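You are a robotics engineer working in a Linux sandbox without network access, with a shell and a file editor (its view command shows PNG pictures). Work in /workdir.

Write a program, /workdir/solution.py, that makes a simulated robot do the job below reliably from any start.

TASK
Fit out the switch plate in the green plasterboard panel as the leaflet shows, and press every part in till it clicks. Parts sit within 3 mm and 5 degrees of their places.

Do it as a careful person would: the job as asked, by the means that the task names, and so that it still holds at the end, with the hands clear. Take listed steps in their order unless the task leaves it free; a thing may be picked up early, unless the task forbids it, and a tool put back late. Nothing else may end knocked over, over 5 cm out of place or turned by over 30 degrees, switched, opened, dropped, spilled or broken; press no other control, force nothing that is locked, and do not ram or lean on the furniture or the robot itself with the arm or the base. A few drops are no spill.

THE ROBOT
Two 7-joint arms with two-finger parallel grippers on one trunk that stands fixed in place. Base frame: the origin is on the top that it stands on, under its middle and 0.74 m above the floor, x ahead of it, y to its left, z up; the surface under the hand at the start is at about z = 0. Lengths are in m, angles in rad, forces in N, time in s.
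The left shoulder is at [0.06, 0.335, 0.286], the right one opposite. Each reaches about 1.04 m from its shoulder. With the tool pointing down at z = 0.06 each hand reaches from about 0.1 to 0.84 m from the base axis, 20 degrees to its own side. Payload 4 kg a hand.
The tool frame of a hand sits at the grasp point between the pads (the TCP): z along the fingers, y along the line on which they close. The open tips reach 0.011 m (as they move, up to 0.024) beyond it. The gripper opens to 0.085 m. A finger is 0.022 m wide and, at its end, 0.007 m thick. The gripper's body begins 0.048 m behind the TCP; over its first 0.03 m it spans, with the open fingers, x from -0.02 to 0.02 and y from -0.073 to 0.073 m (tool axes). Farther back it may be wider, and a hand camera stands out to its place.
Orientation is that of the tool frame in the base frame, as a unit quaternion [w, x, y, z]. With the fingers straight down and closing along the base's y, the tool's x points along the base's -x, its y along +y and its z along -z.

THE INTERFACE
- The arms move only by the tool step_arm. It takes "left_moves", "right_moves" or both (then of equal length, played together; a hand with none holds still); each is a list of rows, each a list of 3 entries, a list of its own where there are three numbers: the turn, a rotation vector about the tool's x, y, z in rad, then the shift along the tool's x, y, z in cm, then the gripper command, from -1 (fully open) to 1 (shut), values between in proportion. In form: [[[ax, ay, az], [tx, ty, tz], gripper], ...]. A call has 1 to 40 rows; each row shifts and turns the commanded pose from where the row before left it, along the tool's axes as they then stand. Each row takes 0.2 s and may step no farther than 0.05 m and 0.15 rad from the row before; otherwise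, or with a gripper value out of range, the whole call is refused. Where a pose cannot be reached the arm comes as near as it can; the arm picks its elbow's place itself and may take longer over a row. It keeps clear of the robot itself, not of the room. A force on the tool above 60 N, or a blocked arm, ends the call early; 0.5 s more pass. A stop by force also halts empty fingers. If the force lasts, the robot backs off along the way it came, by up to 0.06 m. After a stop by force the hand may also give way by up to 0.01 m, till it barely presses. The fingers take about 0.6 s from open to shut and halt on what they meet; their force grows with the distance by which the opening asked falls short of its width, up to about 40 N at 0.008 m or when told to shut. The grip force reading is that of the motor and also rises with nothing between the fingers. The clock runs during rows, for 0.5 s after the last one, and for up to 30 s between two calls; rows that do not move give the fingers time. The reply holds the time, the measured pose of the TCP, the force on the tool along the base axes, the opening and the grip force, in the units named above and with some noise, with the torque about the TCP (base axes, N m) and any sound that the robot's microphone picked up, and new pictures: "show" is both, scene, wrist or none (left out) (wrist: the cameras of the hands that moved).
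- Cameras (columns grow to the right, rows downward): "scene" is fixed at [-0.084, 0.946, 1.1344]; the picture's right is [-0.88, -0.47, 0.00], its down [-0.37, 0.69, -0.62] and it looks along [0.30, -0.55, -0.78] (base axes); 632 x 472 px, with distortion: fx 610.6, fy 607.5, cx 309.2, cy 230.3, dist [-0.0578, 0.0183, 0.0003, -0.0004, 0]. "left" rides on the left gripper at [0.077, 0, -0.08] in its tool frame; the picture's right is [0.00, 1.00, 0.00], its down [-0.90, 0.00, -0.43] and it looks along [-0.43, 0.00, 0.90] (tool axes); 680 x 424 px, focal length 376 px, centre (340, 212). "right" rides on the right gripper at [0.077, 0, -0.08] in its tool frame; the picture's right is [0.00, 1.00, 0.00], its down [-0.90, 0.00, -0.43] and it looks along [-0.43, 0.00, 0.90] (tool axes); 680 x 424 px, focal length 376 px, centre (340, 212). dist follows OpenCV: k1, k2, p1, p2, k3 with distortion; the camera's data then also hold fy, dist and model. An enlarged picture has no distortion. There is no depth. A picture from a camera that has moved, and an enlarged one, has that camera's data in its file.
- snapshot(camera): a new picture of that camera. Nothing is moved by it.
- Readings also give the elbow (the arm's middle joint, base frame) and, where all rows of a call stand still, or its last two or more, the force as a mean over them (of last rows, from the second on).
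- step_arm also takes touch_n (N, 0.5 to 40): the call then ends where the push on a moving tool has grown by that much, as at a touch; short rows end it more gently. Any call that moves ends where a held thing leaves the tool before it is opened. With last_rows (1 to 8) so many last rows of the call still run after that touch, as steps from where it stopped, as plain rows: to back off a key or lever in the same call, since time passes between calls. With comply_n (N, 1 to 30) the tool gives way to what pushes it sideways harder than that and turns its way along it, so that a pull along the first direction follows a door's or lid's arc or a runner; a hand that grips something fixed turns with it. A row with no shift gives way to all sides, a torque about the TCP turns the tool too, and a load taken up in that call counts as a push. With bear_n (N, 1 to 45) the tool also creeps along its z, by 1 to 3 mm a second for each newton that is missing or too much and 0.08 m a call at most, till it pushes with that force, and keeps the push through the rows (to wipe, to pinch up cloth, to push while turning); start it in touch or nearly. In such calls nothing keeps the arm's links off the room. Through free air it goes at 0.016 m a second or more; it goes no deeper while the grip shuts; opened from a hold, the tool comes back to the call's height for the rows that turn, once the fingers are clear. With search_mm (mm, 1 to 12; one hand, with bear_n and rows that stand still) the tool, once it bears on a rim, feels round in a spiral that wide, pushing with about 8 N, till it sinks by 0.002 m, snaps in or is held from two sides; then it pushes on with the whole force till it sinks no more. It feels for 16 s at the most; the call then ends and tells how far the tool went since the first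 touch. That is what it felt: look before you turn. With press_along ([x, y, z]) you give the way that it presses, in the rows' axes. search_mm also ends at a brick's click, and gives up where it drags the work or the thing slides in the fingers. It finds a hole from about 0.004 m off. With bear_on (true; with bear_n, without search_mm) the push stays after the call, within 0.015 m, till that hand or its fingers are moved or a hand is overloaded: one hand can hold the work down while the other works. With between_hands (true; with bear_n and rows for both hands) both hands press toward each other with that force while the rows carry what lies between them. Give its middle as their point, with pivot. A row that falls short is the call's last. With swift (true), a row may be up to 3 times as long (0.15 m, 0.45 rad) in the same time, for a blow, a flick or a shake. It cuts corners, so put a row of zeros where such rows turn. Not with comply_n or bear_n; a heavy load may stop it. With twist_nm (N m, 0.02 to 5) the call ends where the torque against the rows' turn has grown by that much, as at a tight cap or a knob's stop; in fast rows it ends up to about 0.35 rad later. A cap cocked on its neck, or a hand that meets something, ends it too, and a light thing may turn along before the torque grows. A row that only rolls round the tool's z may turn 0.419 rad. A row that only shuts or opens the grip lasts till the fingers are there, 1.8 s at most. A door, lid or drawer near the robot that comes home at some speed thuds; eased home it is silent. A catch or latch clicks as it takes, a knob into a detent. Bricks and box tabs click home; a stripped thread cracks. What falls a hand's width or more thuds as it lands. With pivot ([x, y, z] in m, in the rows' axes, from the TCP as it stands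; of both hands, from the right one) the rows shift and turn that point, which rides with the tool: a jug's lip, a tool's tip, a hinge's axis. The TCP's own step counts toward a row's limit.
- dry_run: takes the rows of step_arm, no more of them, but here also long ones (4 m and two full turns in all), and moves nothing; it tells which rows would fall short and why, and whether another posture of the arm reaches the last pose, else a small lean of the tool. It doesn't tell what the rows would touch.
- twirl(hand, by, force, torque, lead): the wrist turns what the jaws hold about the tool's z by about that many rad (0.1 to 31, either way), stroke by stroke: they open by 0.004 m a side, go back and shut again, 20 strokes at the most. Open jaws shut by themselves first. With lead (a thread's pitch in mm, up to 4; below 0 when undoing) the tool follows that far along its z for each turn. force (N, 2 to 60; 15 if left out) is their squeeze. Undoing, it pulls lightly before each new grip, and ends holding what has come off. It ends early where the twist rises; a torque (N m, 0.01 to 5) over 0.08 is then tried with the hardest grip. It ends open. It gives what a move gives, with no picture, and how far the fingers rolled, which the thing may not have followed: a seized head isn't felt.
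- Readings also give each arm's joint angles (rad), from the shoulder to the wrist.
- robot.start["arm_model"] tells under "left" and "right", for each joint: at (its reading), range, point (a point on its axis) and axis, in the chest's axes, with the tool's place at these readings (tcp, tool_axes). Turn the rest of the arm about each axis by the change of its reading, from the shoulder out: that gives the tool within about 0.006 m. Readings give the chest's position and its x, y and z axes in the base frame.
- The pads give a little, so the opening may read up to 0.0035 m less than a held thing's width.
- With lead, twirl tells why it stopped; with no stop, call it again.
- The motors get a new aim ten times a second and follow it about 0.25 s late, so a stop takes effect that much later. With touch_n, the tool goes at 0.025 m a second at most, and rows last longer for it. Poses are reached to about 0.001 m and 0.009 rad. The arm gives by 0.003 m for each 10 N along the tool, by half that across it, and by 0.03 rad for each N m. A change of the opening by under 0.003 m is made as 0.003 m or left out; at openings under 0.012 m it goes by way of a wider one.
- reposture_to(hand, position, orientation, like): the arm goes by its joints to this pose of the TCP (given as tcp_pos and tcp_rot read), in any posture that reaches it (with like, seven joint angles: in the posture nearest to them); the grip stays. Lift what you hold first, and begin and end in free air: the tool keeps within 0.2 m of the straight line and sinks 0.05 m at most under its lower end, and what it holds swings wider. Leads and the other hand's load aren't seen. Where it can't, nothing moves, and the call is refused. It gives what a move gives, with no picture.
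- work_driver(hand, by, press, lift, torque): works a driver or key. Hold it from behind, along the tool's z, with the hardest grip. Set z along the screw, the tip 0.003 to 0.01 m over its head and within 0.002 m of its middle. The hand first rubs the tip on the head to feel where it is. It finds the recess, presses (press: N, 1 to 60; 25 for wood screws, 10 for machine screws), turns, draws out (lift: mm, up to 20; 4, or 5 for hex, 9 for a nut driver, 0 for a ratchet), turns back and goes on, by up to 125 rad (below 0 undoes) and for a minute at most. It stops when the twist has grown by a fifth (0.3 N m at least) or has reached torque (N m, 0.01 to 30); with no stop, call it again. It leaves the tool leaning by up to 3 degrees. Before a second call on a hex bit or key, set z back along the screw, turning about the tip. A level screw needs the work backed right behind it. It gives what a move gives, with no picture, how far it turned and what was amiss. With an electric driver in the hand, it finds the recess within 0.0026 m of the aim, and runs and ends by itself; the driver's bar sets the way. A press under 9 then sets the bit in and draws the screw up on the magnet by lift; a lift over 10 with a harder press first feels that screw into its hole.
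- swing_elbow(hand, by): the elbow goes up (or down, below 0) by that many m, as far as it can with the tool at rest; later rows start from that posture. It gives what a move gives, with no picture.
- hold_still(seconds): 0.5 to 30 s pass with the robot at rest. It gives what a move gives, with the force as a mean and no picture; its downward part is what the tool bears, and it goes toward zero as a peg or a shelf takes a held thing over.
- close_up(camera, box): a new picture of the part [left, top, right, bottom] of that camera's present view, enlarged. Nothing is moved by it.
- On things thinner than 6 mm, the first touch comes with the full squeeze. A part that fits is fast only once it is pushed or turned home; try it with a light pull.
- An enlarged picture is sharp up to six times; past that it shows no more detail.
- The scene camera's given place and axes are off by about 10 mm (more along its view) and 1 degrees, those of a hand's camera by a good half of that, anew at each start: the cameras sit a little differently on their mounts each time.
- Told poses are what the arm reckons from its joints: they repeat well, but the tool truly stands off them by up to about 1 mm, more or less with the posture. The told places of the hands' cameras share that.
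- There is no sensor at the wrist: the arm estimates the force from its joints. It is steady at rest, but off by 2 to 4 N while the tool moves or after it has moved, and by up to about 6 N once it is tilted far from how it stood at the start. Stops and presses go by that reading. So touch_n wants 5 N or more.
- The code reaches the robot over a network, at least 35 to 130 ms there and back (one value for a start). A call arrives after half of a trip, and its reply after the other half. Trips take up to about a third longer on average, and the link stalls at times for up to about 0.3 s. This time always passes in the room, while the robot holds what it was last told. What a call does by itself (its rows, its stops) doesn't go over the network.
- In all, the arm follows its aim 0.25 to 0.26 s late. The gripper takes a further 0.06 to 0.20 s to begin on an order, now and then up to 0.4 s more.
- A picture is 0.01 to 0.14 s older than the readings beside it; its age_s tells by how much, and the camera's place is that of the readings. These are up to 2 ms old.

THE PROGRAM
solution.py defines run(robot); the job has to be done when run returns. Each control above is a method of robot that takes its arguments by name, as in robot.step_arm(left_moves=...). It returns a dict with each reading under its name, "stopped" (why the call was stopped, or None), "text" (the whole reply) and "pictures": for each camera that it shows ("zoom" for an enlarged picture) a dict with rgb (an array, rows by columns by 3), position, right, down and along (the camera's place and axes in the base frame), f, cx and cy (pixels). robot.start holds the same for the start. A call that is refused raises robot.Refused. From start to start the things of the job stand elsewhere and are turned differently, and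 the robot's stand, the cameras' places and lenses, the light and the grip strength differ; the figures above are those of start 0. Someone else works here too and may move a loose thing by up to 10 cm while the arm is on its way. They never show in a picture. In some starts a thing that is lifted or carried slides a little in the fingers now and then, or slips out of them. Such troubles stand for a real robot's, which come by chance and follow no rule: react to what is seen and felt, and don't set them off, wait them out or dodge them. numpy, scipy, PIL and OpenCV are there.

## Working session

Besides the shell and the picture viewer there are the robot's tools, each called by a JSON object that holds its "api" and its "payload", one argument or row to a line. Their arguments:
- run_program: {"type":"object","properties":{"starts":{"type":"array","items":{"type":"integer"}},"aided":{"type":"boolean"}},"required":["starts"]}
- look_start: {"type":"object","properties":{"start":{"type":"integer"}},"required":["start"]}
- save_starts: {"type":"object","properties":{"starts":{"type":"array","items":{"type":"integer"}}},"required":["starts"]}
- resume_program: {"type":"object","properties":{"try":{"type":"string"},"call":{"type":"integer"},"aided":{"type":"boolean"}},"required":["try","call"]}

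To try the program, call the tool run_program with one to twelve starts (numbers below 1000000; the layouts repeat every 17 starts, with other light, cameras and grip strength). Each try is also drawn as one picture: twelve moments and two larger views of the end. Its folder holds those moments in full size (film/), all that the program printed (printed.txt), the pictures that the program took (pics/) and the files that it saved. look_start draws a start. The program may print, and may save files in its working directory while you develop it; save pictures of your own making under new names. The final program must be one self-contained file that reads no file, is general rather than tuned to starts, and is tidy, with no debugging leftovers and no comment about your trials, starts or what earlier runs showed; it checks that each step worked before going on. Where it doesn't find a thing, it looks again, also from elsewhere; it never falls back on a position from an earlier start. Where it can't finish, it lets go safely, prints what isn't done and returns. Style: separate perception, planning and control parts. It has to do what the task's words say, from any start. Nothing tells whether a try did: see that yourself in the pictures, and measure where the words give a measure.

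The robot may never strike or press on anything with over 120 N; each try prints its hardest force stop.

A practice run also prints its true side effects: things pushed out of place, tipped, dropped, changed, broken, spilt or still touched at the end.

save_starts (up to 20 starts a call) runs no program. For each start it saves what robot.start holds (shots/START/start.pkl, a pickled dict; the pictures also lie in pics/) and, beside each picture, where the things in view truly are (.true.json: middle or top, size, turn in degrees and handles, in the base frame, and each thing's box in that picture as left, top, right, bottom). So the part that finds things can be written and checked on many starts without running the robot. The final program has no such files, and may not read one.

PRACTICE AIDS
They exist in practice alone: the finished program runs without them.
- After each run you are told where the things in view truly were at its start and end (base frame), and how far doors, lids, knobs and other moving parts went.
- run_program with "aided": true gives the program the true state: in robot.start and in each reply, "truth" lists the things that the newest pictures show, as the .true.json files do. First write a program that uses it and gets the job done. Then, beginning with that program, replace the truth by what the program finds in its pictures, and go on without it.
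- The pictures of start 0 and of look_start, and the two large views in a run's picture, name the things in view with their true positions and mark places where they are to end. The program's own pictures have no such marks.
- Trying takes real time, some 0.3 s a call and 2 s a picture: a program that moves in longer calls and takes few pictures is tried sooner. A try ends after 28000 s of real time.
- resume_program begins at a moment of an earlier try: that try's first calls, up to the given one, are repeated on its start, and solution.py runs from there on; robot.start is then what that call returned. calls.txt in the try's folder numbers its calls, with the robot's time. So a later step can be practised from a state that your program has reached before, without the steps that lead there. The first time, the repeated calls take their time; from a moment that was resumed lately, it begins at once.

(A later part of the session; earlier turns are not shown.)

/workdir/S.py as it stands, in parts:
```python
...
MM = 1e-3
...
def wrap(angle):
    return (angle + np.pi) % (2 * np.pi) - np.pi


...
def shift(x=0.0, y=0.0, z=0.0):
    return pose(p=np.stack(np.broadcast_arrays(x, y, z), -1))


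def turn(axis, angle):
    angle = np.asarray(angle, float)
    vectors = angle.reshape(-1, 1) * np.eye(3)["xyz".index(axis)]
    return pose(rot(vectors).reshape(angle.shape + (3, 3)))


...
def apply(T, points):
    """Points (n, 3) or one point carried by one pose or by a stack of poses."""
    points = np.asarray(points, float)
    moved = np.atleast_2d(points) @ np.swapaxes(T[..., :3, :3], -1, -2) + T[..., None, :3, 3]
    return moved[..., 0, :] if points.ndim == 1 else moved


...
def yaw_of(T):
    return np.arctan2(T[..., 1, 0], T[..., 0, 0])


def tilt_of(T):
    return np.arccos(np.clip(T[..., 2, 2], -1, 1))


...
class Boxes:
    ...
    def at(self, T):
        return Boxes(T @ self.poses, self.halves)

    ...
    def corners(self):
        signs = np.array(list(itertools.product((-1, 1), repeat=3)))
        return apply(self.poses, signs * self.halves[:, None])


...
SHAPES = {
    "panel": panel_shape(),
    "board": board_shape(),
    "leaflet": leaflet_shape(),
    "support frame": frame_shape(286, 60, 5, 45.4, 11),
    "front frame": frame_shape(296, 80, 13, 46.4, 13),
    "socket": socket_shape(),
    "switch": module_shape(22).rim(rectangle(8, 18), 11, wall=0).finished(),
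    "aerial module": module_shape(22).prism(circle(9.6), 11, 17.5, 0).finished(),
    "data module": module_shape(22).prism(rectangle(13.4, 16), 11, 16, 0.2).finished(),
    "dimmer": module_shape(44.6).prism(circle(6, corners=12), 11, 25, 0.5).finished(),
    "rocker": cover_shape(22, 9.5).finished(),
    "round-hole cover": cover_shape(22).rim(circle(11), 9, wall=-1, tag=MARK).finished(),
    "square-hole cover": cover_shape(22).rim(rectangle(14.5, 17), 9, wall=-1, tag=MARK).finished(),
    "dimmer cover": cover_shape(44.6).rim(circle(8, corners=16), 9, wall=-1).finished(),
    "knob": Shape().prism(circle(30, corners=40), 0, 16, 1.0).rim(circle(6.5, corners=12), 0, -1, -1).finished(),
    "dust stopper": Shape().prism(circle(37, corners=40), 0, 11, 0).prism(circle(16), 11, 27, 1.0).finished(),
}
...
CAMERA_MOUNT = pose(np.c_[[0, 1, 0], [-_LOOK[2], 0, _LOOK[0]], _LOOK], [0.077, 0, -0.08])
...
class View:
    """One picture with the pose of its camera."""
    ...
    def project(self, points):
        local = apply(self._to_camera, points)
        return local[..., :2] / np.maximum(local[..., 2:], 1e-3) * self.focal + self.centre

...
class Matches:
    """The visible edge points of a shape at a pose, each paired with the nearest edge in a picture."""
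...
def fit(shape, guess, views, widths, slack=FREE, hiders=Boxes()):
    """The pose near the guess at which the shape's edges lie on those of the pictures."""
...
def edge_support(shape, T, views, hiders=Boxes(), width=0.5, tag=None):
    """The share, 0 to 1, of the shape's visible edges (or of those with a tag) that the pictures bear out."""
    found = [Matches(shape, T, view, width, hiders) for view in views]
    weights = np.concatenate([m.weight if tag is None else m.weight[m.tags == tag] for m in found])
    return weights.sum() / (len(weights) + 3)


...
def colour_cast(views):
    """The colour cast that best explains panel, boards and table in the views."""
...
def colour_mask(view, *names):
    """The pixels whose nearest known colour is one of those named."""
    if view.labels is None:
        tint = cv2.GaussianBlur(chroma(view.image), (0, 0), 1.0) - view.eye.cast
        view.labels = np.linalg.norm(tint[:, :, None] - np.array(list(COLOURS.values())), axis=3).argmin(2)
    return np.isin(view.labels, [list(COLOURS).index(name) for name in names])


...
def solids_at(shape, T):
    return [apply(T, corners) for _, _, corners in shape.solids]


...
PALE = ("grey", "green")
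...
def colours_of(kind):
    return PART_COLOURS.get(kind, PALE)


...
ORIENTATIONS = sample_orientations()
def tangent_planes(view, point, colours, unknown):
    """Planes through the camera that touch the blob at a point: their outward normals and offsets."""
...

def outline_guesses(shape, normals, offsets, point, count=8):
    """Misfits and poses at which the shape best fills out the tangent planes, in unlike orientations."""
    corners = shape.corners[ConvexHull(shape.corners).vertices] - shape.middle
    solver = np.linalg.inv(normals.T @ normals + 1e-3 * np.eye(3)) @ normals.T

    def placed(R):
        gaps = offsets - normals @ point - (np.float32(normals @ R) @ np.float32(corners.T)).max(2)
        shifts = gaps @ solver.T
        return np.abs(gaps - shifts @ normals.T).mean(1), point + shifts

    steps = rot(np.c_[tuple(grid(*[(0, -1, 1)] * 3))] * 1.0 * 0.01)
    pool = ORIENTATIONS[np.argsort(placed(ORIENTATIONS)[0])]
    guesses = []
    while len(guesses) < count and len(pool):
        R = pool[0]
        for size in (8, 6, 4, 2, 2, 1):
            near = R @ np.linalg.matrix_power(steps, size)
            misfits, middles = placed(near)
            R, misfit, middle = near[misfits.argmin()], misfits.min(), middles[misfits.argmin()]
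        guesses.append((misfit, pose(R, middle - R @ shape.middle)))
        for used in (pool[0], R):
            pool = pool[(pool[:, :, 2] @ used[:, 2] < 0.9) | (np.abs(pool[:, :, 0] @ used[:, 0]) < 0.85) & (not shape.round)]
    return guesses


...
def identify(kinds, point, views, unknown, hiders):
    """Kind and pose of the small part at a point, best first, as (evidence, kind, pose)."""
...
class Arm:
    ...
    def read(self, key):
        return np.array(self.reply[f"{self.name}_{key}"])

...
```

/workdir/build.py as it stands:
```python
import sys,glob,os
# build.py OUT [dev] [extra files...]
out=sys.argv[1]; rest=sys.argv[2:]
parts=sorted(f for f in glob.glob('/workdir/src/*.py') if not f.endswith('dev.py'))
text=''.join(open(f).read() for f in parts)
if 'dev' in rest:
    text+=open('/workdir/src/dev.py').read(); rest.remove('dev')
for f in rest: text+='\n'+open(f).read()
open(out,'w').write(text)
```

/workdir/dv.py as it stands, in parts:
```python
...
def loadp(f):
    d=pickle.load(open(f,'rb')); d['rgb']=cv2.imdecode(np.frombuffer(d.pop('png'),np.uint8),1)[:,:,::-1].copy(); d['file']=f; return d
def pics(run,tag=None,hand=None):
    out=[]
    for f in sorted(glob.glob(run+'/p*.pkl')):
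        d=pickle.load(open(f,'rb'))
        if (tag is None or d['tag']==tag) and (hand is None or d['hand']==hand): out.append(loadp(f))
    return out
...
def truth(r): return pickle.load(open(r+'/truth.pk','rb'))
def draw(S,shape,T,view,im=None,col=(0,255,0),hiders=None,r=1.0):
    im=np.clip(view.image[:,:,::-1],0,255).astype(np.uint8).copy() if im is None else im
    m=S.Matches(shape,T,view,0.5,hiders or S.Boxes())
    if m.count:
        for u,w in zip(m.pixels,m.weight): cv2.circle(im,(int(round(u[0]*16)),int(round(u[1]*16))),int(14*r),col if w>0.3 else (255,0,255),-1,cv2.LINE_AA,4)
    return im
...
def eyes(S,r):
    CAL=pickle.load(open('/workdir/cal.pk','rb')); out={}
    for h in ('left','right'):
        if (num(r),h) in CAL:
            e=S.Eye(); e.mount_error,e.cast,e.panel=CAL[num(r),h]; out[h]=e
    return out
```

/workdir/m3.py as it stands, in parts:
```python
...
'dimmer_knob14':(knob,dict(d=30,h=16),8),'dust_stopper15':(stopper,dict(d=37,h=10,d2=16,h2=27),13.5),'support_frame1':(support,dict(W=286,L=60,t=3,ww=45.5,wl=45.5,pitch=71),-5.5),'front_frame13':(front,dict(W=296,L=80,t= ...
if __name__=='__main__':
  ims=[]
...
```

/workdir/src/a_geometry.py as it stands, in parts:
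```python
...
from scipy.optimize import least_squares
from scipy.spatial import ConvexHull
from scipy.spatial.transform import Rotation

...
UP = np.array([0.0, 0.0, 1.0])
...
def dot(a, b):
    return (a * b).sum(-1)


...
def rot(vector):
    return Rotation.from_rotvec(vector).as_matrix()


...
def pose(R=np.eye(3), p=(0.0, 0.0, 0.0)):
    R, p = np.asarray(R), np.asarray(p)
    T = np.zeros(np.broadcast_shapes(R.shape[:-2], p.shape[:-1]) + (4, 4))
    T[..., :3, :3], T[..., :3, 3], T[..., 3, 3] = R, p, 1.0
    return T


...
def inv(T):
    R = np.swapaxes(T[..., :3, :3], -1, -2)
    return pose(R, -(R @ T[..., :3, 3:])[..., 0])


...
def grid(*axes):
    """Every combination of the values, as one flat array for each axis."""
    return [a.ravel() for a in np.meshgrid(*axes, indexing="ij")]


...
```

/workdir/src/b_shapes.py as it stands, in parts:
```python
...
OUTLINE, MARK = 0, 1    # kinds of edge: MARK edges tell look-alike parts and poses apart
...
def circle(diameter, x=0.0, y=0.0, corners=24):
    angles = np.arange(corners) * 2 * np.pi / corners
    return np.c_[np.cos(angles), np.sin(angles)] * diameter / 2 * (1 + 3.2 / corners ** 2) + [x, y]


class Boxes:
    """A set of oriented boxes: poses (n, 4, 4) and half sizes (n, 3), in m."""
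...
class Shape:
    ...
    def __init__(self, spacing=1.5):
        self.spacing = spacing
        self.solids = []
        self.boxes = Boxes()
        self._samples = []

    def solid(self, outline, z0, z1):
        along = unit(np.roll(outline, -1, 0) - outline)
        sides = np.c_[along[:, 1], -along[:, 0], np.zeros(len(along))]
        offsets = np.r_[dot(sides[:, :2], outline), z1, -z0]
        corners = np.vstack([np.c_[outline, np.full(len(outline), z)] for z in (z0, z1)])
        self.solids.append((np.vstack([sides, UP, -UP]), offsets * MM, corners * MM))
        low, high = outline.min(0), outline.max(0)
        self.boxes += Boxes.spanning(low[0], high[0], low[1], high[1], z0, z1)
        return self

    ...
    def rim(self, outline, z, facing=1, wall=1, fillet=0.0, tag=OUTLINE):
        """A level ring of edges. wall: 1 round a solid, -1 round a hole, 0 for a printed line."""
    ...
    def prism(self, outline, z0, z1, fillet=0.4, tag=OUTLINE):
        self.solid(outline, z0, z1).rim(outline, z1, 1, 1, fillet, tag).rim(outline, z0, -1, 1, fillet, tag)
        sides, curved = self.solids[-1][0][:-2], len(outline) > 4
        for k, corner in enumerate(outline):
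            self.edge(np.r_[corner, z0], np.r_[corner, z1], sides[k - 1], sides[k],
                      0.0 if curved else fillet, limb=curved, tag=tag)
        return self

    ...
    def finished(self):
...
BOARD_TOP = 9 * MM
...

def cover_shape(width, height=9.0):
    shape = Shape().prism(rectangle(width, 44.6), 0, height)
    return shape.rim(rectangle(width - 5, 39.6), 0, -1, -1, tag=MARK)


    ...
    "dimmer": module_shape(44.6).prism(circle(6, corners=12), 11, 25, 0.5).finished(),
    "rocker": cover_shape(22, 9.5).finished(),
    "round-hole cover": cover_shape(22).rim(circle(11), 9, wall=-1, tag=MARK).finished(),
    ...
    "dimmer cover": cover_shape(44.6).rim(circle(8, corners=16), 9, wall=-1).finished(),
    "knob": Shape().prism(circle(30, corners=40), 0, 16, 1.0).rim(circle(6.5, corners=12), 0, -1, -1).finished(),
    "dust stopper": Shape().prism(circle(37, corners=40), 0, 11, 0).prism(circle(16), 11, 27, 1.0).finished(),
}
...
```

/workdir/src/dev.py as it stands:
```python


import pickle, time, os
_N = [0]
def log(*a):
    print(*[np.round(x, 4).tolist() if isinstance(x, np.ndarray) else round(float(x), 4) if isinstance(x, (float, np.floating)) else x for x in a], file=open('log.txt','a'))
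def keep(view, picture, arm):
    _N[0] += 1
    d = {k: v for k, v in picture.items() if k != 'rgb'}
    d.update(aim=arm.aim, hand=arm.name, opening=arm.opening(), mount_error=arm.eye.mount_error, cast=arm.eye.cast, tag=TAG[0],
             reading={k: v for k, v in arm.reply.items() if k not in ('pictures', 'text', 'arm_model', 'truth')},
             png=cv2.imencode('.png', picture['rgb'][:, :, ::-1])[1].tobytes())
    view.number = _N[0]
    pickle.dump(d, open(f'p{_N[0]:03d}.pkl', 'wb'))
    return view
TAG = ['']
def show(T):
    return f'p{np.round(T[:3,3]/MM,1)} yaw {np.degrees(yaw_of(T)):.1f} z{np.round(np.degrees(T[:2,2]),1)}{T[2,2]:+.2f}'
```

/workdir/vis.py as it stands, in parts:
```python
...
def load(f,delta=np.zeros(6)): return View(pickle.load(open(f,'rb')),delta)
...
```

View /workdir/v/a.jpg

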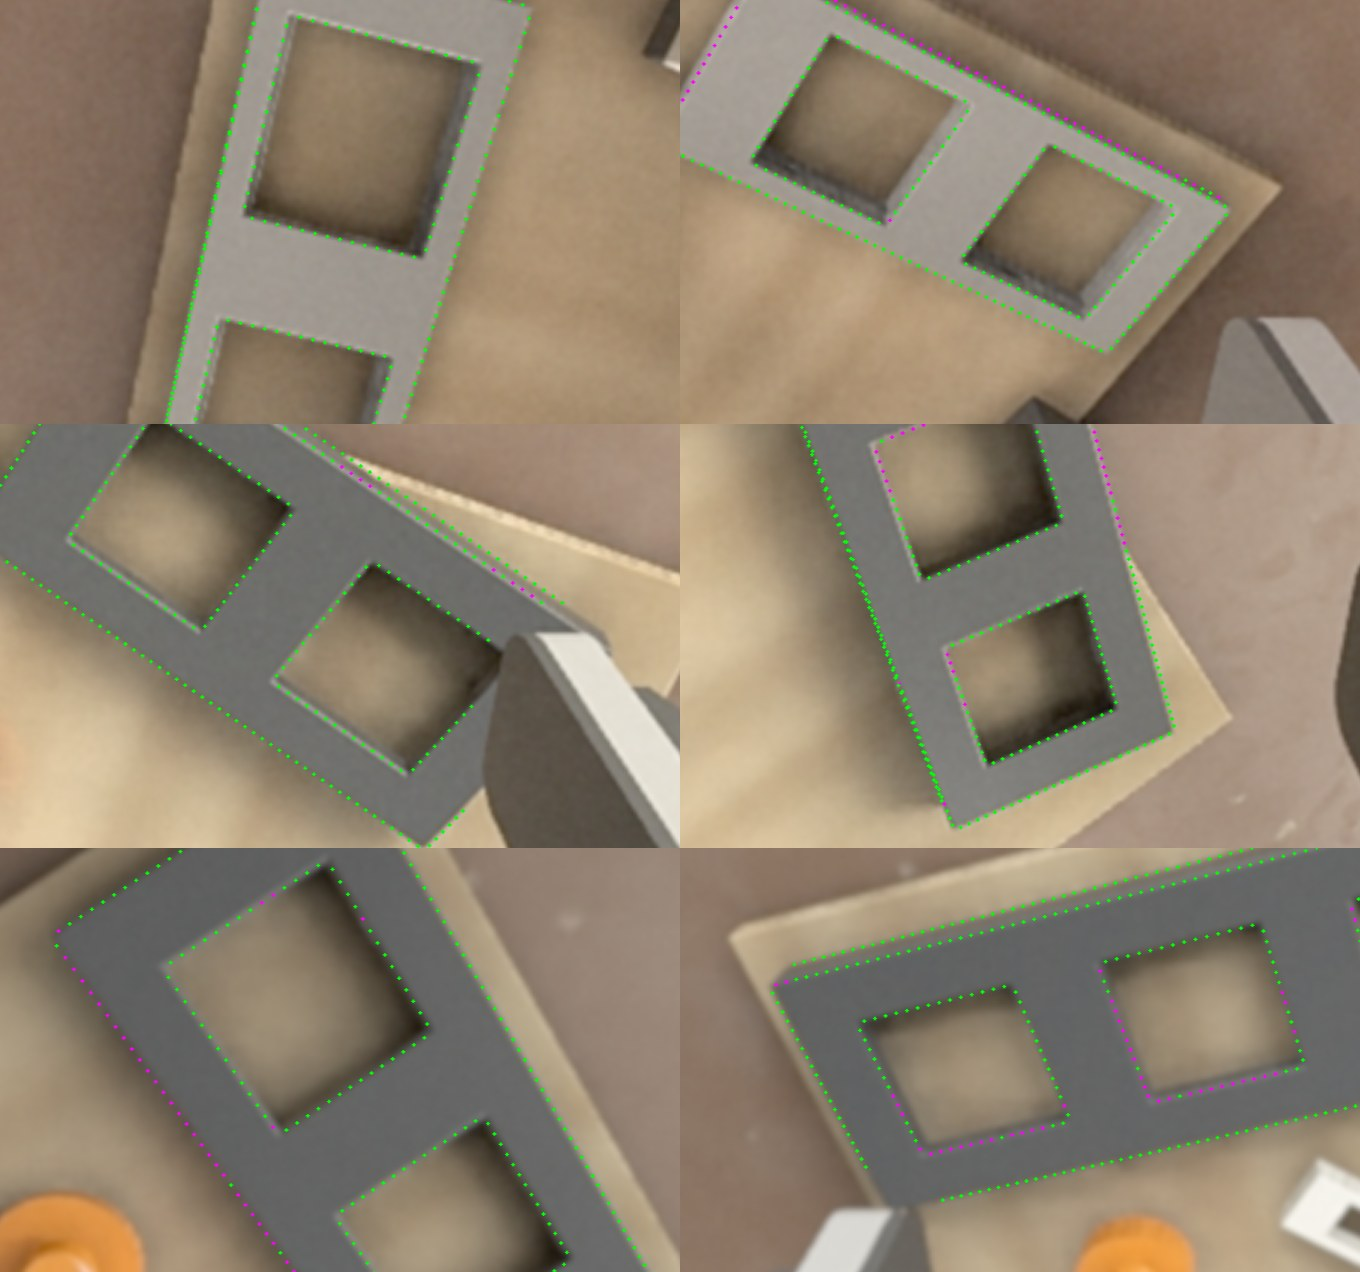

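```bash
cd /workdir && cat > /tmp/t6.py <<'E'
import sys; sys.path.insert(0,'/workdir')
import S; from S import *; from dv import *
from multiprocessing import Pool
A=pickle.load(open('/workdir/big.pk','rb'))
NAME={'socket module':'socket','switch module':'switch','dimmer module':'dimmer','round hole cover':'round-hole cover','square hole cover':'square-hole cover','dimmer knob':'knob'}
SMALL=['socket','switch','aerial module','data module','dimmer','rocker','round-hole cover','square-hole cover','dimmer cover','knob','dust stopper']
def one(r):
    if num(r) not in A: return []
    E=eyes(S,r); W=A[num(r)]; out=[]; P=E['left'].panel
    for h in E: E[h].cast=colour_cast([View(d,d['opening'],E[h]) for d in pics(r,'survey',h)])
    allp=pics(r)
    for q in truth(r):
        kind=NAME.get(q['name'],q['name'])
        if kind not in SMALL: continue
        c=np.array(q['centre']); ds=[]
        for d in allp:
            if d['tag']==q['name']:
                C=d['aim']@CAMERA_MOUNT
                if np.linalg.norm(C[:3,3]+0.24*C[:3,2]-c)<0.01: ds.append(d)
        if len(ds)<2: continue
        vs=[View(d,d['opening'],E[d['hand']]) for d in ds]; t=time.time()
        unknown=solids_at(SHAPES['panel'],P); hid=SHAPES['panel'].boxes.at(P)
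        if colours_of(kind)==PALE:
            unknown+=[*SHAPES['leaflet'].boxes.at(W['leaflet']).corners()]
            for k in ('support frame','front frame'): unknown+=solids_at(SHAPES[k],W[k])
        f=identify([k for k in SMALL if colours_of(k)==colours_of(kind)],np.r_[c[:2]+[.003,-.003],0.014],vs,unknown,hid)
        out.append(dict(n=num(r),kind=kind,q=q,found=f,files=[d['file'] for d in ds],t=time.time()-t,hand=ds[0]['hand'],cast=E[ds[0]['hand']].cast,sup=edge_support(SHAPES[f[0][1]],f[0][2],vs,hid) if f else 0))
    return out
def same(k,A,B):
    return A[:3,2]@B[:3,2]>0.95 and (SHAPES[k].round or abs(A[:3,0]@B[:3,0])>0.95) and np.linalg.norm(A[:3,3]-B[:3,3])<0.004
if __name__=='__main__':
    cv2.setNumThreads(1); R=sum(Pool(2).map(one,GATHER,1),[]); pickle.dump(R,open('/workdir/parts.pk','wb')); bad=0
    for i,o in enumerate(R):
        if not o['found']: print(i,o['n'],o['kind'],'NONE'); bad+=1; continue
        e,k,T=o['found'][0]; d=(apply(T,SHAPES[k].middle)-o['q']['centre'])/MM; dt=np.degrees(tilt_of(T))-o['q']['tilt']; dy=np.degrees(wrap(2*(yaw_of(T)-np.radians(o['q']['yaw'])))/2)
        riv=[x for x in o['found'] if x[1]!=k or not same(k,T,x[2])]; o['m']=e-riv[0][0] if riv else 999; o['d']=d; o['dt']=dt
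        o['ok']=k==o['kind'] and np.abs(d).max()<3 and abs(dt)<4 and (SHAPES[k].round or abs(dy)<8 or o['q']['tilt']>40)
        if not o['ok']: bad+=1; print(i,o['n'],o['kind'],'->',k,np.round(d,1),'tilt',o['q']['tilt'],round(dt),'dyaw',round(dy),'ev',round(e),'margin',round(o['m']),'sup',round(o['sup'],2))
    print('bad',bad,'of',len(R))
    for k in SMALL:
        g=[o for o in R if o['kind']==k and o.get('ok')]
        if g: print(k,len(g),'d',np.round(np.mean([o['d'] for o in g],0),1),np.round(np.std([o['d'] for o in g],0),1),'dt %.1f'%np.std([o['dt'] for o in g]),'ev',np.round(np.percentile([o['found'][0][0] for o in g],[0,50])),'margin',np.round(np.percentile([o['m'] for o in g],[0,20,50])),'sup',np.round(np.percentile([o['sup'] for o in g],[0,50]),2),'t %.1f'%np.mean([o['t'] for o in g]))
E
export OMP_NUM_THREADS=1 OPENBLAS_NUM_THREADS=1; time python3 /tmp/t6.py
```

```text
0 17 socket -> socket [-1.  -1.3  0.4] tilt 0 1 dyaw -90 ev 145 margin 71 sup 0.78
2 17 rocker -> rocker [-0.7 -1.2  0.9] tilt 0 7 dyaw 0 ev 68 margin 1 sup 0.8
4 17 rocker -> round-hole cover [-0.4 -0.9  1.9] tilt 0 8 dyaw 0 ev 64 margin 2 sup 0.69
7 17 dimmer -> dimmer [-0.5  0.2  0.1] tilt 0 0 dyaw 89 ev 94 margin 4 sup 0.58
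9 17 square-hole cover -> rocker [-0.  -1.1  0.3] tilt 0 1 dyaw 0 ev 18 margin 1 sup 0.83
10 17 dimmer cover -> dimmer cover [-1.3 -1.3  0.9] tilt 0 2 dyaw -90 ev 89 margin 3 sup 0.77
11 17 dust stopper -> dust stopper [  0.8  -1.5 -12.6] tilt 0 162 dyaw -81 ev 21 margin 3 sup 0.68
22 18 dimmer cover -> dimmer cover [-0.5 -0.3 -0.7] tilt 0 0 dyaw -90 ev 143 margin 0 sup 0.93
23 18 knob -> knob [-0.2 -0.2 -0.6] tilt 0 6 dyaw -11 ev -24 margin 3 sup 0.64
38 20 socket -> dimmer cover [-1.1  1.3 16.4] tilt 0 170 dyaw -89 ev 63 margin 0 sup 0.55
43 20 aerial module -> aerial module [ 1.3 -0.7  2.8] tilt 86 4 dyaw -90 ev -31 margin 12 sup 0.45
51 21 socket -> dimmer cover [ 0.1 -1.2 13.5] tilt 0 179 dyaw 1 ev 44 margin 31 sup 0.51
62 21 knob -> rocker [ 3.1  1.7 -1.3] tilt 0 74 dyaw -37 ev -19 margin 3 sup 0.29
64 22 socket -> dimmer cover [ 0.3  0.3 15. ] tilt 0 3 dyaw 90 ev 74 margin 5 sup 0.69
66 22 rocker -> round-hole cover [-2.5  0.8  0.5] tilt 32 40 dyaw 18 ev 59 margin 2 sup 0.56
68 22 rocker -> round-hole cover [-0.4  0.5 -0.7] tilt 0 179 dyaw 0 ev 65 margin 0 sup 0.61
69 22 aerial module -> aerial module [ 2.2 -0.6  5.8] tilt 86 5 dyaw -89 ev -41 margin 0 sup 0.42
70 22 data module -> data module [0.6 0.8 0.8] tilt 86 -7 dyaw -3 ev 40 margin 65 sup 0.54
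71 22 dimmer -> dimmer cover [0.6 0.3 3.4] tilt 0 179 dyaw 0 ev 54 margin 8 sup 0.57
75 22 knob -> knob [-1.  -0.1 -1.3] tilt 0 171 dyaw -49 ev -23 margin 1 sup 0.5
77 23 socket -> socket [ 0.5 -0.7 -0.5] tilt 0 2 dyaw -90 ev 117 margin 10 sup 0.72
79 23 rocker -> rocker [ 0.2 -0.5 -0.9] tilt 0 5 dyaw 0 ev 76 margin 9 sup 0.81
82 23 aerial module -> aerial module [0.9 0.  2.5] tilt 86 4 dyaw 89 ev 1 margin 20 sup 0.53
84 23 dimmer -> dimmer cover [-0.5 -0.6  3.7] tilt 14 148 dyaw -89 ev 29 margin 0 sup 0.49
88 23 knob -> knob [-0.1 -0.4 -1.4] tilt 0 174 dyaw -43 ev -12 margin 3 sup 0.58
90 24 socket -> dimmer cover [-3.5  0.3 13.1] tilt 15 158 dyaw -2 ev 21 margin 1 sup 0.47
94 24 data module -> data module [-0.7 -0.2  2.2] tilt 86 -14 dyaw 3 ev 24 margin 27 sup 0.53
96 26 socket -> dimmer cover [ 0.7 -1.4 15.4] tilt 0 1 dyaw -90 ev 77 margin 0 sup 0.69
105 26 dimmer cover -> dimmer cover [-0.9 -1.2 -1.8] tilt 0 1 dyaw -90 ev 126 margin 0 sup 0.91
106 26 knob -> knob [-0.  -1.6  4.3] tilt 0 48 dyaw -69 ev -33 margin 3 sup 0.27
112 27 rocker -> round-hole cover [-0.9  0.3  0.3] tilt 0 2 dyaw 1 ev 77 margin 5 sup 0.75
113 27 aerial module -> rocker [1.3 0.3 8.7] tilt 86 -75 dyaw 2 ev -17 margin 7 sup 0.46
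119 27 knob -> knob [-0.8  0.3 -0.6] tilt 0 178 dyaw 8 ev 5 margin 1 sup 0.66
120 27 dust stopper -> dust stopper [ -0.7   0.1 -15.7] tilt 0 180 dyaw -3 ev 28 margin 22 sup 0.83
123 28 rocker -> rocker [ 0.9  0.3 -1.6] tilt 24 5 dyaw 0 ev 82 margin 15 sup 0.8
126 28 aerial module -> aerial module [-0.1  0.2  1.9] tilt 90 -11 dyaw -78 ev 21 margin 18 sup 0.52
131 28 dimmer cover -> dimmer cover [ 0.4 -0.4 -2.3] tilt 0 1 dyaw -90 ev 147 margin 0 sup 0.88
134 29 socket -> dimmer cover [-0.  -0.5 15.5] tilt 0 1 dyaw 1 ev 67 margin 0 sup 0.72
136 29 rocker -> round-hole cover [ 0.2 -0.4 -0.1] tilt 0 3 dyaw 0 ev 83 margin 1 sup 0.75
139 29 aerial module -> round-hole cover [ 1.5 -0.7  7.2] tilt 86 -81 dyaw 2 ev -21 margin 1 sup 0.41
141 29 dimmer -> dimmer [-0.4 -0.7 -0.4] tilt 0 2 dyaw -89 ev 121 margin 2 sup 0.62
145 29 knob -> knob [ 1.  -0.5  0.5] tilt 0 176 dyaw 53 ev -12 margin 6 sup 0.58
147 30 socket -> socket [-1.6 -0.7 -1.2] tilt 0 8 dyaw 0 ev 43 margin 14 sup 0.55
150 30 switch -> switch [-0.1  0.9  1.9] tilt 86 -14 dyaw -1 ev -3 margin 23 sup 0.46
152 30 aerial module -> round-hole cover [-1.3 -0.4  8.8] tilt 86 -76 dyaw -1 ev -3 margin 7 sup 0.47
157 30 dimmer cover -> dimmer cover [ 0.2 -0.1 -1.3] tilt 0 1 dyaw 90 ev 142 margin 0 sup 0.86
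158 30 knob -> knob [-0.4 -0.  -0.1] tilt 0 173 dyaw 68 ev -5 margin 1 sup 0.59
159 30 dust stopper -> dust stopper [ 2.1 -0.1 -5.5] tilt 24 43 dyaw 81 ev -91 margin 8 sup 0.23
160 31 socket -> dimmer cover [ 0.   1.1 15.2] tilt 0 2 dyaw 0 ev 70 margin 7 sup 0.66
161 31 switch -> switch [-0.5  1.4 -3.2] tilt 86 -1 dyaw -1 ev 90 margin 102 sup 0.61
162 31 rocker -> round-hole cover [-1.5 -0.3 -0.4] tilt 31 1 dyaw 0 ev 106 margin 5 sup 0.81
164 31 rocker -> round-hole cover [-1.3 -0.3 -1.3] tilt 19 -1 dyaw 0 ev 54 margin 2 sup 0.71
165 31 aerial module -> aerial module [-5.9  1.5 -1.3] tilt 67 98 dyaw -2 ev 6 margin 7 sup 0.45
170 31 dimmer cover -> dimmer cover [-1.7 -0.9 -0.3] tilt 16 0 dyaw -88 ev 107 margin 0 sup 0.92
171 31 knob -> rocker [ 0.3 -1.   1.8] tilt 0 72 dyaw 84 ev -16 margin 7 sup 0.31
178 32 aerial module -> rocker [ 2.4  2.2 10.4] tilt 91 -57 dyaw 77 ev -7 margin 8 sup 0.46
183 32 dimmer cover -> dimmer cover [-0.4  0.4 -0.8] tilt 0 0 dyaw 90 ev 139 margin 0 sup 0.95
184 32 knob -> knob [-1.1  0.2 -1.8] tilt 0 9 dyaw -53 ev -18 margin 2 sup 0.61
186 33 socket -> dimmer cover [-2.1 -1.4 13.4] tilt 16 -3 dyaw 0 ev 23 margin 2 sup 0.5
189 33 rocker -> round-hole cover [ 0.1  0.  -1.2] tilt 0 1 dyaw 0 ev 68 margin 1 sup 0.72
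190 33 aerial module -> aerial module [ 0.3  0.3 -0.3] tilt 86 -4 dyaw 6 ev 29 margin 51 sup 0.62
bad 61 of 198
socket 5 d [-0.1  0.4 -0.3] [0.4 0.4 0.4] dt 0.7 ev [140. 180.] margin [27. 30. 56.] sup [0.77 0.79] t 1.2
switch 30 d [ 0.1  0.  -0.5] [0.6 0.8 0.6] dt 1.1 ev [ 33. 135.] margin [ 44. 116. 143.] sup [0.52 0.77] t 0.5
aerial module 6 d [ 0.  -0.4 -0.1] [0.5 0.8 1.2] dt 0.9 ev [-25. 104.] margin [ 19. 110. 121.] sup [0.49 0.74] t 1.0
data module 14 d [-0.2 -0.2 -0.1] [0.6 0.8 1. ] dt 0.6 ev [-51. 137.] margin [ 23.  90. 144.] sup [0.36 0.79] t 0.5
dimmer 12 d [ 0.2  0.1 -0.2] [0.4 0.7 0.3] dt 1.1 ev [ 74. 120.] margin [10. 24. 28.] sup [0.58 0.66] t 1.2
rocker 17 d [-0.2 -0.1 -0.7] [0.5 0.6 0.6] dt 1.3 ev [61. 88.] margin [0. 3. 7.] sup [0.79 0.86] t 1.0
round-hole cover 15 d [-0.3 -0.2 -0.9] [0.6 0.5 0.5] dt 0.4 ev [69. 98.] margin [ 9. 19. 24.] sup [0.79 0.9 ] t 1.0
square-hole cover 14 d [-0.3 -0.1 -0.7] [0.6 0.5 0.5] dt 1.0 ev [39. 69.] margin [22. 27. 33.] sup [0.8 0.9] t 1.0
dimmer cover 8 d [ 0.  -0.1 -0.7] [0.5 0.4 0.4] dt 0.4 ev [104. 130.] margin [0. 0. 0.] sup [0.86 0.92] t 1.0
knob 4 d [-0.1 -0.1 -1.3] [0.7 0.2 0.4] dt 0.9 ev [-13.  -0.] margin [0. 0. 1.] sup [0.65 0.72] t 1.1
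dust stopper 12 d [-0.1  0.  -0. ] [0.8 0.7 0.6] dt 0.8 ev [34. 52.] margin [14. 17. 20.] sup [0.66 0.77] t 0.4
real	1m35.530s
user	2m55.277s
sys	0m6.881s
```

```bash
cd /workdir && cat > /tmp/t7.py <<'E'
import sys; sys.path.insert(0,'/workdir')
import S; from S import *; from dv import *
R=pickle.load(open('/workdir/parts.pk','rb')); ims=[]
for i in map(int,sys.argv[1:]):
    o=R[i]; r=[g for g in GATHER if num(g)==o['n']][0]; E=eyes(S,r)[o['hand']]; E.cast=o['cast']
    for f in o['files']:
        d=loadp(f); v=View(d,d['opening'],E); im=d['rgb'][:,:,::-1].copy()
        cs,_=cv2.findContours(np.uint8(colour_mask(v,*colours_of(o['kind']))),cv2.RETR_LIST,cv2.CHAIN_APPROX_NONE); cv2.drawContours(im,cs,-1,(255,255,0),1)
        if o['found']: im=draw(S,SHAPES[o['found'][0][1]],o['found'][0][2],v,im,r=1.3)
        c=np.int32(v.project(np.array(o['q']['centre']))); im=cv2.getRectSubPix(im,(330,330),(float(c[0]),float(c[1])))
        cv2.putText(im,f"{i} {o['kind']}",(3,15),0,0.5,(0,255,255),1); ims.append(im)
while len(ims)%6: ims.append(ims[0]*0)
cv2.imwrite('/workdir/v/a.jpg',np.vstack([np.hstack(ims[i:i+6]) for i in range(0,len(ims),6)]),[1,88])
E
python3 /tmp/t7.py 38 64 43 69 113 71 62 23 11 159 4 9
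```

```text
(no output)
```

View /workdir/v/a.jpg

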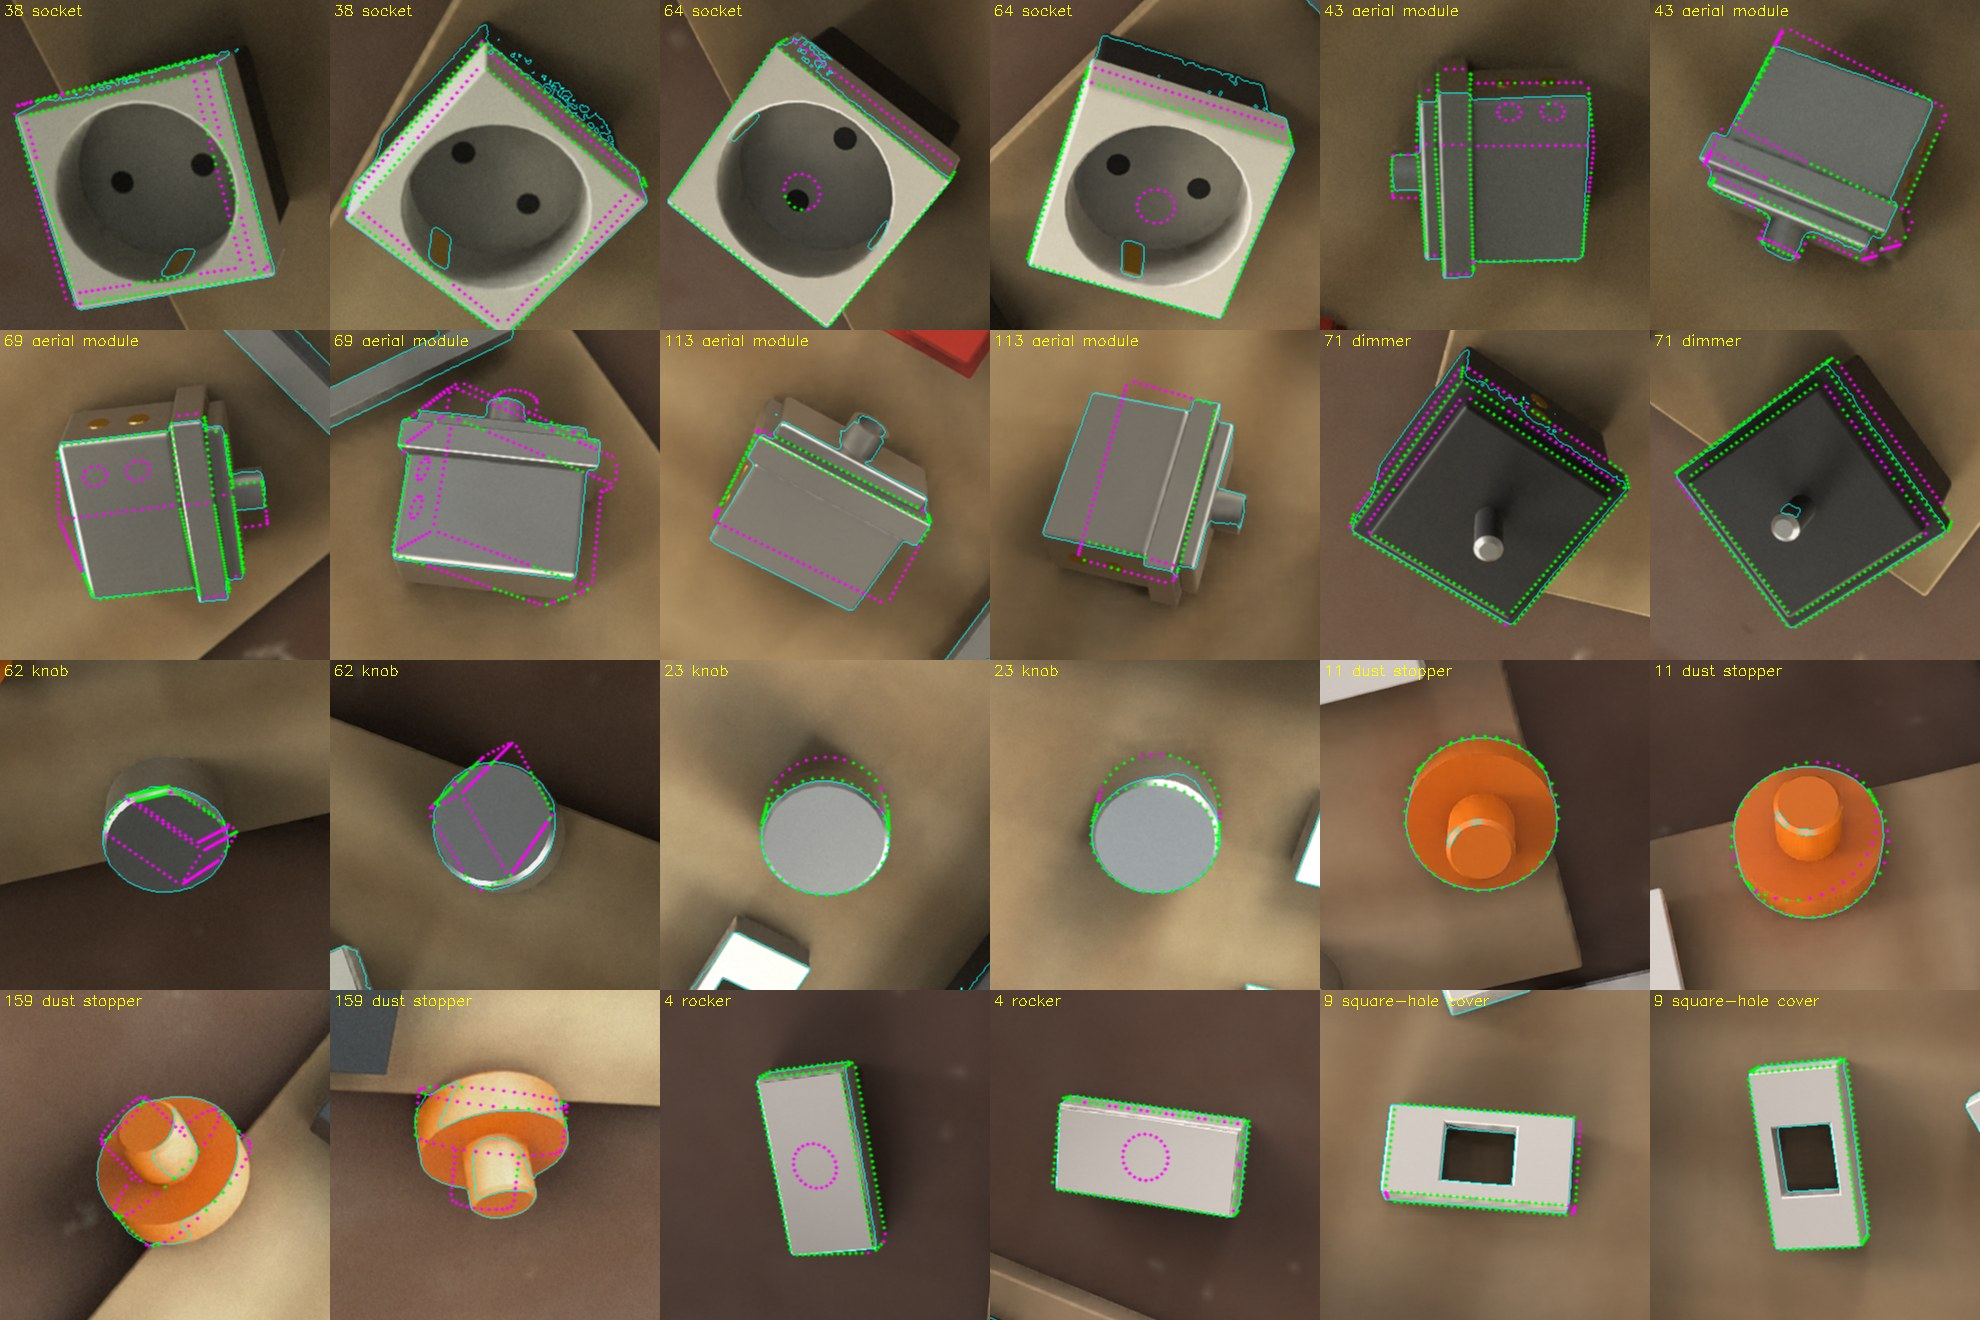

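```bash
cd /workdir && python3 - <<'E'
p='/workdir/src/c3_search.py'; s=open(p).read()
s=s[:s.index("def outline_guesses")]+'''class Outline:
    """The planes that touch a blob in several views, and the heights between which its foot should be.

    Faces that look upward show their own colour for sure; the others may take on that of the wood."""

    def __init__(self, planes, point, levels):
        normals, offsets = map(np.concatenate, zip(*planes))
        self.point, self.rest = point, 4
        self.normals = np.vstack([normals, [-UP] * self.rest])
        self.offsets = np.r_[offsets, [-np.mean(levels)] * self.rest] - self.normals @ point
        self.play = abs(levels[1] - levels[0]) / 2
        self.solver = np.linalg.inv(self.normals.T @ self.normals + 1e-3 * np.eye(3)) @ self.normals.T

    def _limits(self, shape, R):
        reach = np.float32(self.normals @ R) @ np.float32(shape.tips - shape.middle).T
        lit = (np.einsum("tfk,rk->rtf", shape.tip_faces, R[:, 2]) > 0.45).any(2)
        low, high = np.where(lit[:, None], reach, -1).max(2), reach.max(2)
        low[:, -self.rest:] = high[:, -self.rest:] - self.play
        high[:, -self.rest:] += self.play
        return low, high

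    def placed(self, shape, R):
        """For each orientation, the least misfit and the place of the shape's middle that gives it."""
        low, high = self._limits(shape, R)
        shifts = (self.offsets - (low + high) / 2) @ self.solver.T
        for _ in range(6):
            room = self.offsets - shifts @ self.normals.T
            gaps = room - np.clip(room, low, high)
            shifts += 1.5 * gaps @ self.solver.T
        return np.abs(gaps).mean(1), self.point + shifts

    def misfit(self, shape, T):
        room = self.offsets - self.normals @ (apply(T, shape.middle) - self.point)
        return np.abs(room - np.clip(room, *self._limits(shape, T[None, :3, :3]))).mean()

    def guesses(self, shape, count=12):
        """Misfits and poses that fill out the planes, in unlike orientations."""
        steps = np.c_[tuple(grid(*[(0, -1, 1)] * 3))]
        pool = ORIENTATIONS[::15] if shape.round else ORIENTATIONS
        pool, found = pool[np.argsort(self.placed(shape, pool)[0])], []
        while len(found) < count and len(pool):
            R = pool[0]
            for size in (0.07, 0.04, 0.02):
                near = R @ rot(size * steps)
                misfits, middles = self.placed(shape, near)
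                R, misfit, middle = near[misfits.argmin()], misfits.min(), middles[misfits.argmin()]
            found.append((misfit, pose(R, middle - R @ shape.middle)))
            for used in (pool[0], R):
                spun = (np.abs(pool[:, :, 0] @ used[:, 0]) < 0.9) & (not shape.round)
                pool = pool[(pool[:, :, 2] @ used[:, 2] < 0.95) | spun]
        return found


def evidence(shape, T, views, hiders=Boxes()):
    """The length, in mm, of the picture edges that a pose explains, less a share of the edges it lacks."""
    total = 0.0
    for view in views:
        matches = Matches(shape, T, view, 0.4, hiders)
        if matches.count:
            spots = (matches.pixels + matches.offset[:, None] * matches.normals) * np.median(matches.scale) / MM
            between = spots[:, None] - spots
            across = dot(between, matches.normals[:, None]) ** 2
            crowding = np.exp(-across / 0.1 - (dot(between, between) - across) / (2 * shape.spacing ** 2)).sum(1)
            worth = np.where(matches.tags == MARK, 3 * (matches.weight - 0.4), matches.weight - 0.25)
            total += (worth * 2.5 * shape.spacing / np.maximum(crowding, 2.5)).sum()
    return total / len(views)


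def identify(kinds, point, views, unknown, hiders, levels=(0.0, BOARD_TOP)):
    """Kind and pose of the small part at a point, best first, as (evidence, kind, pose)."""
    planes = [tangent_planes(view, point, colours_of(kinds[0]), unknown) for view in views]
    if sum(len(offsets) >= 12 for _, offsets in planes) < 2:
        return []
    outline = Outline(planes, point, levels)
    guesses = sorted(((misfit, kind, T) for kind in kinds for misfit, T in outline.guesses(SHAPES[kind])), key=lambda g: g[0])
    found = []
    for misfit, kind, T in guesses[:40]:
        if misfit < guesses[0][0] + 1.0 * MM:
            shape = SHAPES[kind]
            T = fit(shape, T, views, (2.0, 1.5, 1.0, 1.0, 0.7, 0.5, 0.4, 0.3), hiders=hiders)
            found.append((evidence(shape, T, views, hiders) - 25 * outline.misfit(shape, T) / MM, kind, T))
    return sorted(found, key=lambda entry: -entry[0])
'''
open(p,'w').write(s)
p='/workdir/src/b_shapes.py'; s=open(p).read()
s=s.replace("        self.solids = []\n","        self.solids, self.tips, self.tip_faces = [], np.zeros((0, 3)), np.zeros((0, 3, 3))\n")
s=s.replace("        low, high = outline.min(0), outline.max(0)\n","""        every = 1 + len(outline) // 16
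        for z, face in ((z0, -UP), (z1, UP)):
            faces = np.stack([np.roll(sides, 1, 0), sides, np.broadcast_to(face, sides.shape)], 1)
            self.tips = np.vstack([self.tips, np.c_[outline, np.full(len(outline), z)][::every] * MM])
            self.tip_faces = np.vstack([self.tip_faces, faces[::every]])
        low, high = outline.min(0), outline.max(0)
""")
s=s.replace("cover_shape(22, 9.5).finished()","cover_shape(22).finished()").replace("def cover_shape(width, height=9.0)","def cover_shape(width)").replace("44.6), 0, height)","44.6), 0, 9)")
s=s.replace("rim(circle(6.5, corners=12), 0, -1, -1)","rim(circle(6.5, corners=12), 0, -1, -1, tag=MARK)")
s=s.replace("prism(circle(30, corners=40), 0, 16, 1.0)","prism(circle(30, corners=48), 0, 16, 1.0)").replace("circle(37, corners=40)","circle(37, corners=48)")
open(p,'w').write(s)
p='/workdir/src/a_geometry.py'; s=open(p).read()
s=s.replace("from scipy.spatial import ConvexHull\n","")
open(p,'w').write(s)
E
sed -i "s/(SHAPES\[k\].round or abs(dy)<8 or o\['q'\]\['tilt'\]>40)/(SHAPES[k].round or k=='dimmer cover' or abs(dy)<8 or o['q']['tilt']>40)/" /tmp/t6.py
python3 build.py S.py dev; export OMP_NUM_THREADS=1 OPENBLAS_NUM_THREADS=1; time python3 /tmp/t6.py
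```

```text
25 19 socket -> socket [-0.6  0.7  0.3] tilt 0 1 dyaw 90 ev 197 margin 7 sup 0.79
68 22 rocker -> rocker [-0.5  0.3 -1. ] tilt 0 6 dyaw 0 ev 105 margin 42 sup 0.87
77 23 socket -> socket [ 0.4 -1.1 -0.7] tilt 0 2 dyaw -90 ev 211 margin 0 sup 0.76
79 23 rocker -> rocker [ 0.2 -0.5 -0.8] tilt 0 5 dyaw 0 ev 98 margin 42 sup 0.8
88 23 knob -> knob [ 0.4 -0.5 -1.1] tilt 0 4 dyaw 32 ev 52 margin 20 sup 0.73
123 28 rocker -> rocker [ 0.9  0.3 -1.1] tilt 24 5 dyaw 0 ev 67 margin 18 sup 0.74
159 30 dust stopper -> dust stopper [ -5.9  -0.4 -13.7] tilt 24 132 dyaw -40 ev 53 margin 49 sup 0.82
162 31 rocker -> rocker [-1.5 -0.2 -0.4] tilt 31 7 dyaw 0 ev 108 margin 39 sup 0.9
173 32 socket -> socket [ 1.   0.2 -0.5] tilt 0 2 dyaw 90 ev 213 margin 0 sup 0.77
189 33 rocker -> rocker [-0.1 -0.1 -1.4] tilt 0 6 dyaw 1 ev 96 margin 39 sup 0.83
bad 10 of 198
socket 13 d [ 0.   0.  -0.4] [0.5 0.7 0.5] dt 0.3 ev [197. 223.] margin [ 0. 14. 25.] sup [0.77 0.82] t 2.4
switch 32 d [ 0.   0.1 -0.5] [0.6 0.8 0.5] dt 0.8 ev [134. 161.] margin [103. 117. 136.] sup [0.69 0.78] t 0.9
aerial module 16 d [ 0.1 -0.1 -0.4] [0.5 0.7 0.5] dt 0.7 ev [137. 172.] margin [145. 173. 187.] sup [0.68 0.77] t 1.5
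data module 16 d [-0.1  0.  -0.3] [0.6 0.8 0.6] dt 0.7 ev [147. 178.] margin [115. 151. 183.] sup [0.73 0.8 ] t 1.0
dimmer 16 d [ 0.1 -0.   0.1] [0.4 0.6 0.5] dt 0.4 ev [132. 162.] margin [14. 30. 41.] sup [0.58 0.66] t 2.6
rocker 23 d [-0.3 -0.2 -0.4] [0.5 0.6 0.8] dt 1.2 ev [78. 96.] margin [35. 37. 40.] sup [0.78 0.88] t 2.0
round-hole cover 15 d [-0.3 -0.2 -0.8] [0.6 0.6 0.6] dt 0.5 ev [120. 162.] margin [32. 41. 50.] sup [0.79 0.9 ] t 1.9
square-hole cover 15 d [-0.3 -0.2 -0.7] [0.6 0.5 0.6] dt 0.5 ev [155. 182.] margin [60. 70. 76.] sup [0.84 0.9 ] t 2.1
dimmer cover 15 d [-0.2 -0.3 -0.8] [0.7 0.5 0.8] dt 0.6 ev [110. 159.] margin [0. 0. 0.] sup [0.81 0.92] t 1.4
knob 13 d [-0.3 -0.1 -1.2] [0.8 0.5 0.4] dt 1.0 ev [29. 49.] margin [18. 19. 20.] sup [0.62 0.73] t 1.1
dust stopper 14 d [-0.3 -0.   0.2] [0.8 0.6 0.9] dt 0.7 ev [42. 74.] margin [24. 32. 51.] sup [0.64 0.79] t 0.5
real	2m45.576s
user	5m1.627s
sys	0m10.331s
```

```bash
cd /workdir && cat > /tmp/t8.py <<'E'
import sys; sys.path.insert(0,'/workdir')
import S; from S import *; from dv import *
R=pickle.load(open('/workdir/parts.pk','rb')); ims=[]
idx=[i for i,o in enumerate(R) if o['kind']=='rocker' and o['q']['tilt']<2][:6]
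for i in idx:
    o=R[i]; r=[g for g in GATHER if num(g)==o['n']][0]; E=eyes(S,r)[o['hand']]; E.cast=o['cast']
    T=shift(*o['q']['centre'])@turn('z',np.radians(o['q']['yaw']))
    F=o['found'][0][2]; print(i,'z axis in true frame',np.round(np.degrees(T[:3,:3].T@F[:3,2])[:2],1))
    for f in o['files']:
        d=loadp(f); v=View(d,d['opening'],E); im=d['rgb'][:,:,::-1].copy()
        c=v.project(T[:3,3]); e=v.project(apply(T,[0,0.03,0])); cv2.circle(im,tuple(np.int32(e)),3,(0,0,255),-1)
        im=cv2.resize(cv2.getRectSubPix(im,(240,240),(float(c[0]),float(c[1]))),None,fx=2,fy=2,interpolation=cv2.INTER_CUBIC); ims.append(im)
cv2.imwrite('/workdir/v/a.jpg',np.vstack([np.hstack(ims[i:i+4]) for i in range(0,len(ims),4)]),[1,88])
a=[]
for o in R:
    if o['kind']=='rocker' and o['q']['tilt']<2:
        T=shift(*o['q']['centre'])@turn('z',np.radians(o['q']['yaw'])); a.append(np.degrees(T[:3,:3].T@o['found'][0][2][:3,2])[:2])
print(np.round(np.array(a).T,1))
E
python3 /tmp/t8.py
```

```text
2 z axis in true frame [-1.2 -1.4]
4 z axis in true frame [-0.5 -0.5]
16 z axis in true frame [-3.6  0.2]
29 z axis in true frame [-0.1  0.7]
40 z axis in true frame [1.5 0.9]
53 z axis in true frame [-0.3 -0.7]
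[[-1.2 -0.5 -3.6 -0.1  1.5 -0.3  0.3 -5.9  5.2 -1.1  0.7 -0.5  1.5 -0.2  0.1  1.4 -0.5  1.1  0.8  5.5]
 [-1.4 -0.5  0.2  0.7  0.9 -0.7 -0.3 -0.2 -0.1 -2.8 -0.3 -2.1 -0.8 -0.3 -1.   0.4 -0.1  0.7 -0.2 -3.4]]
```

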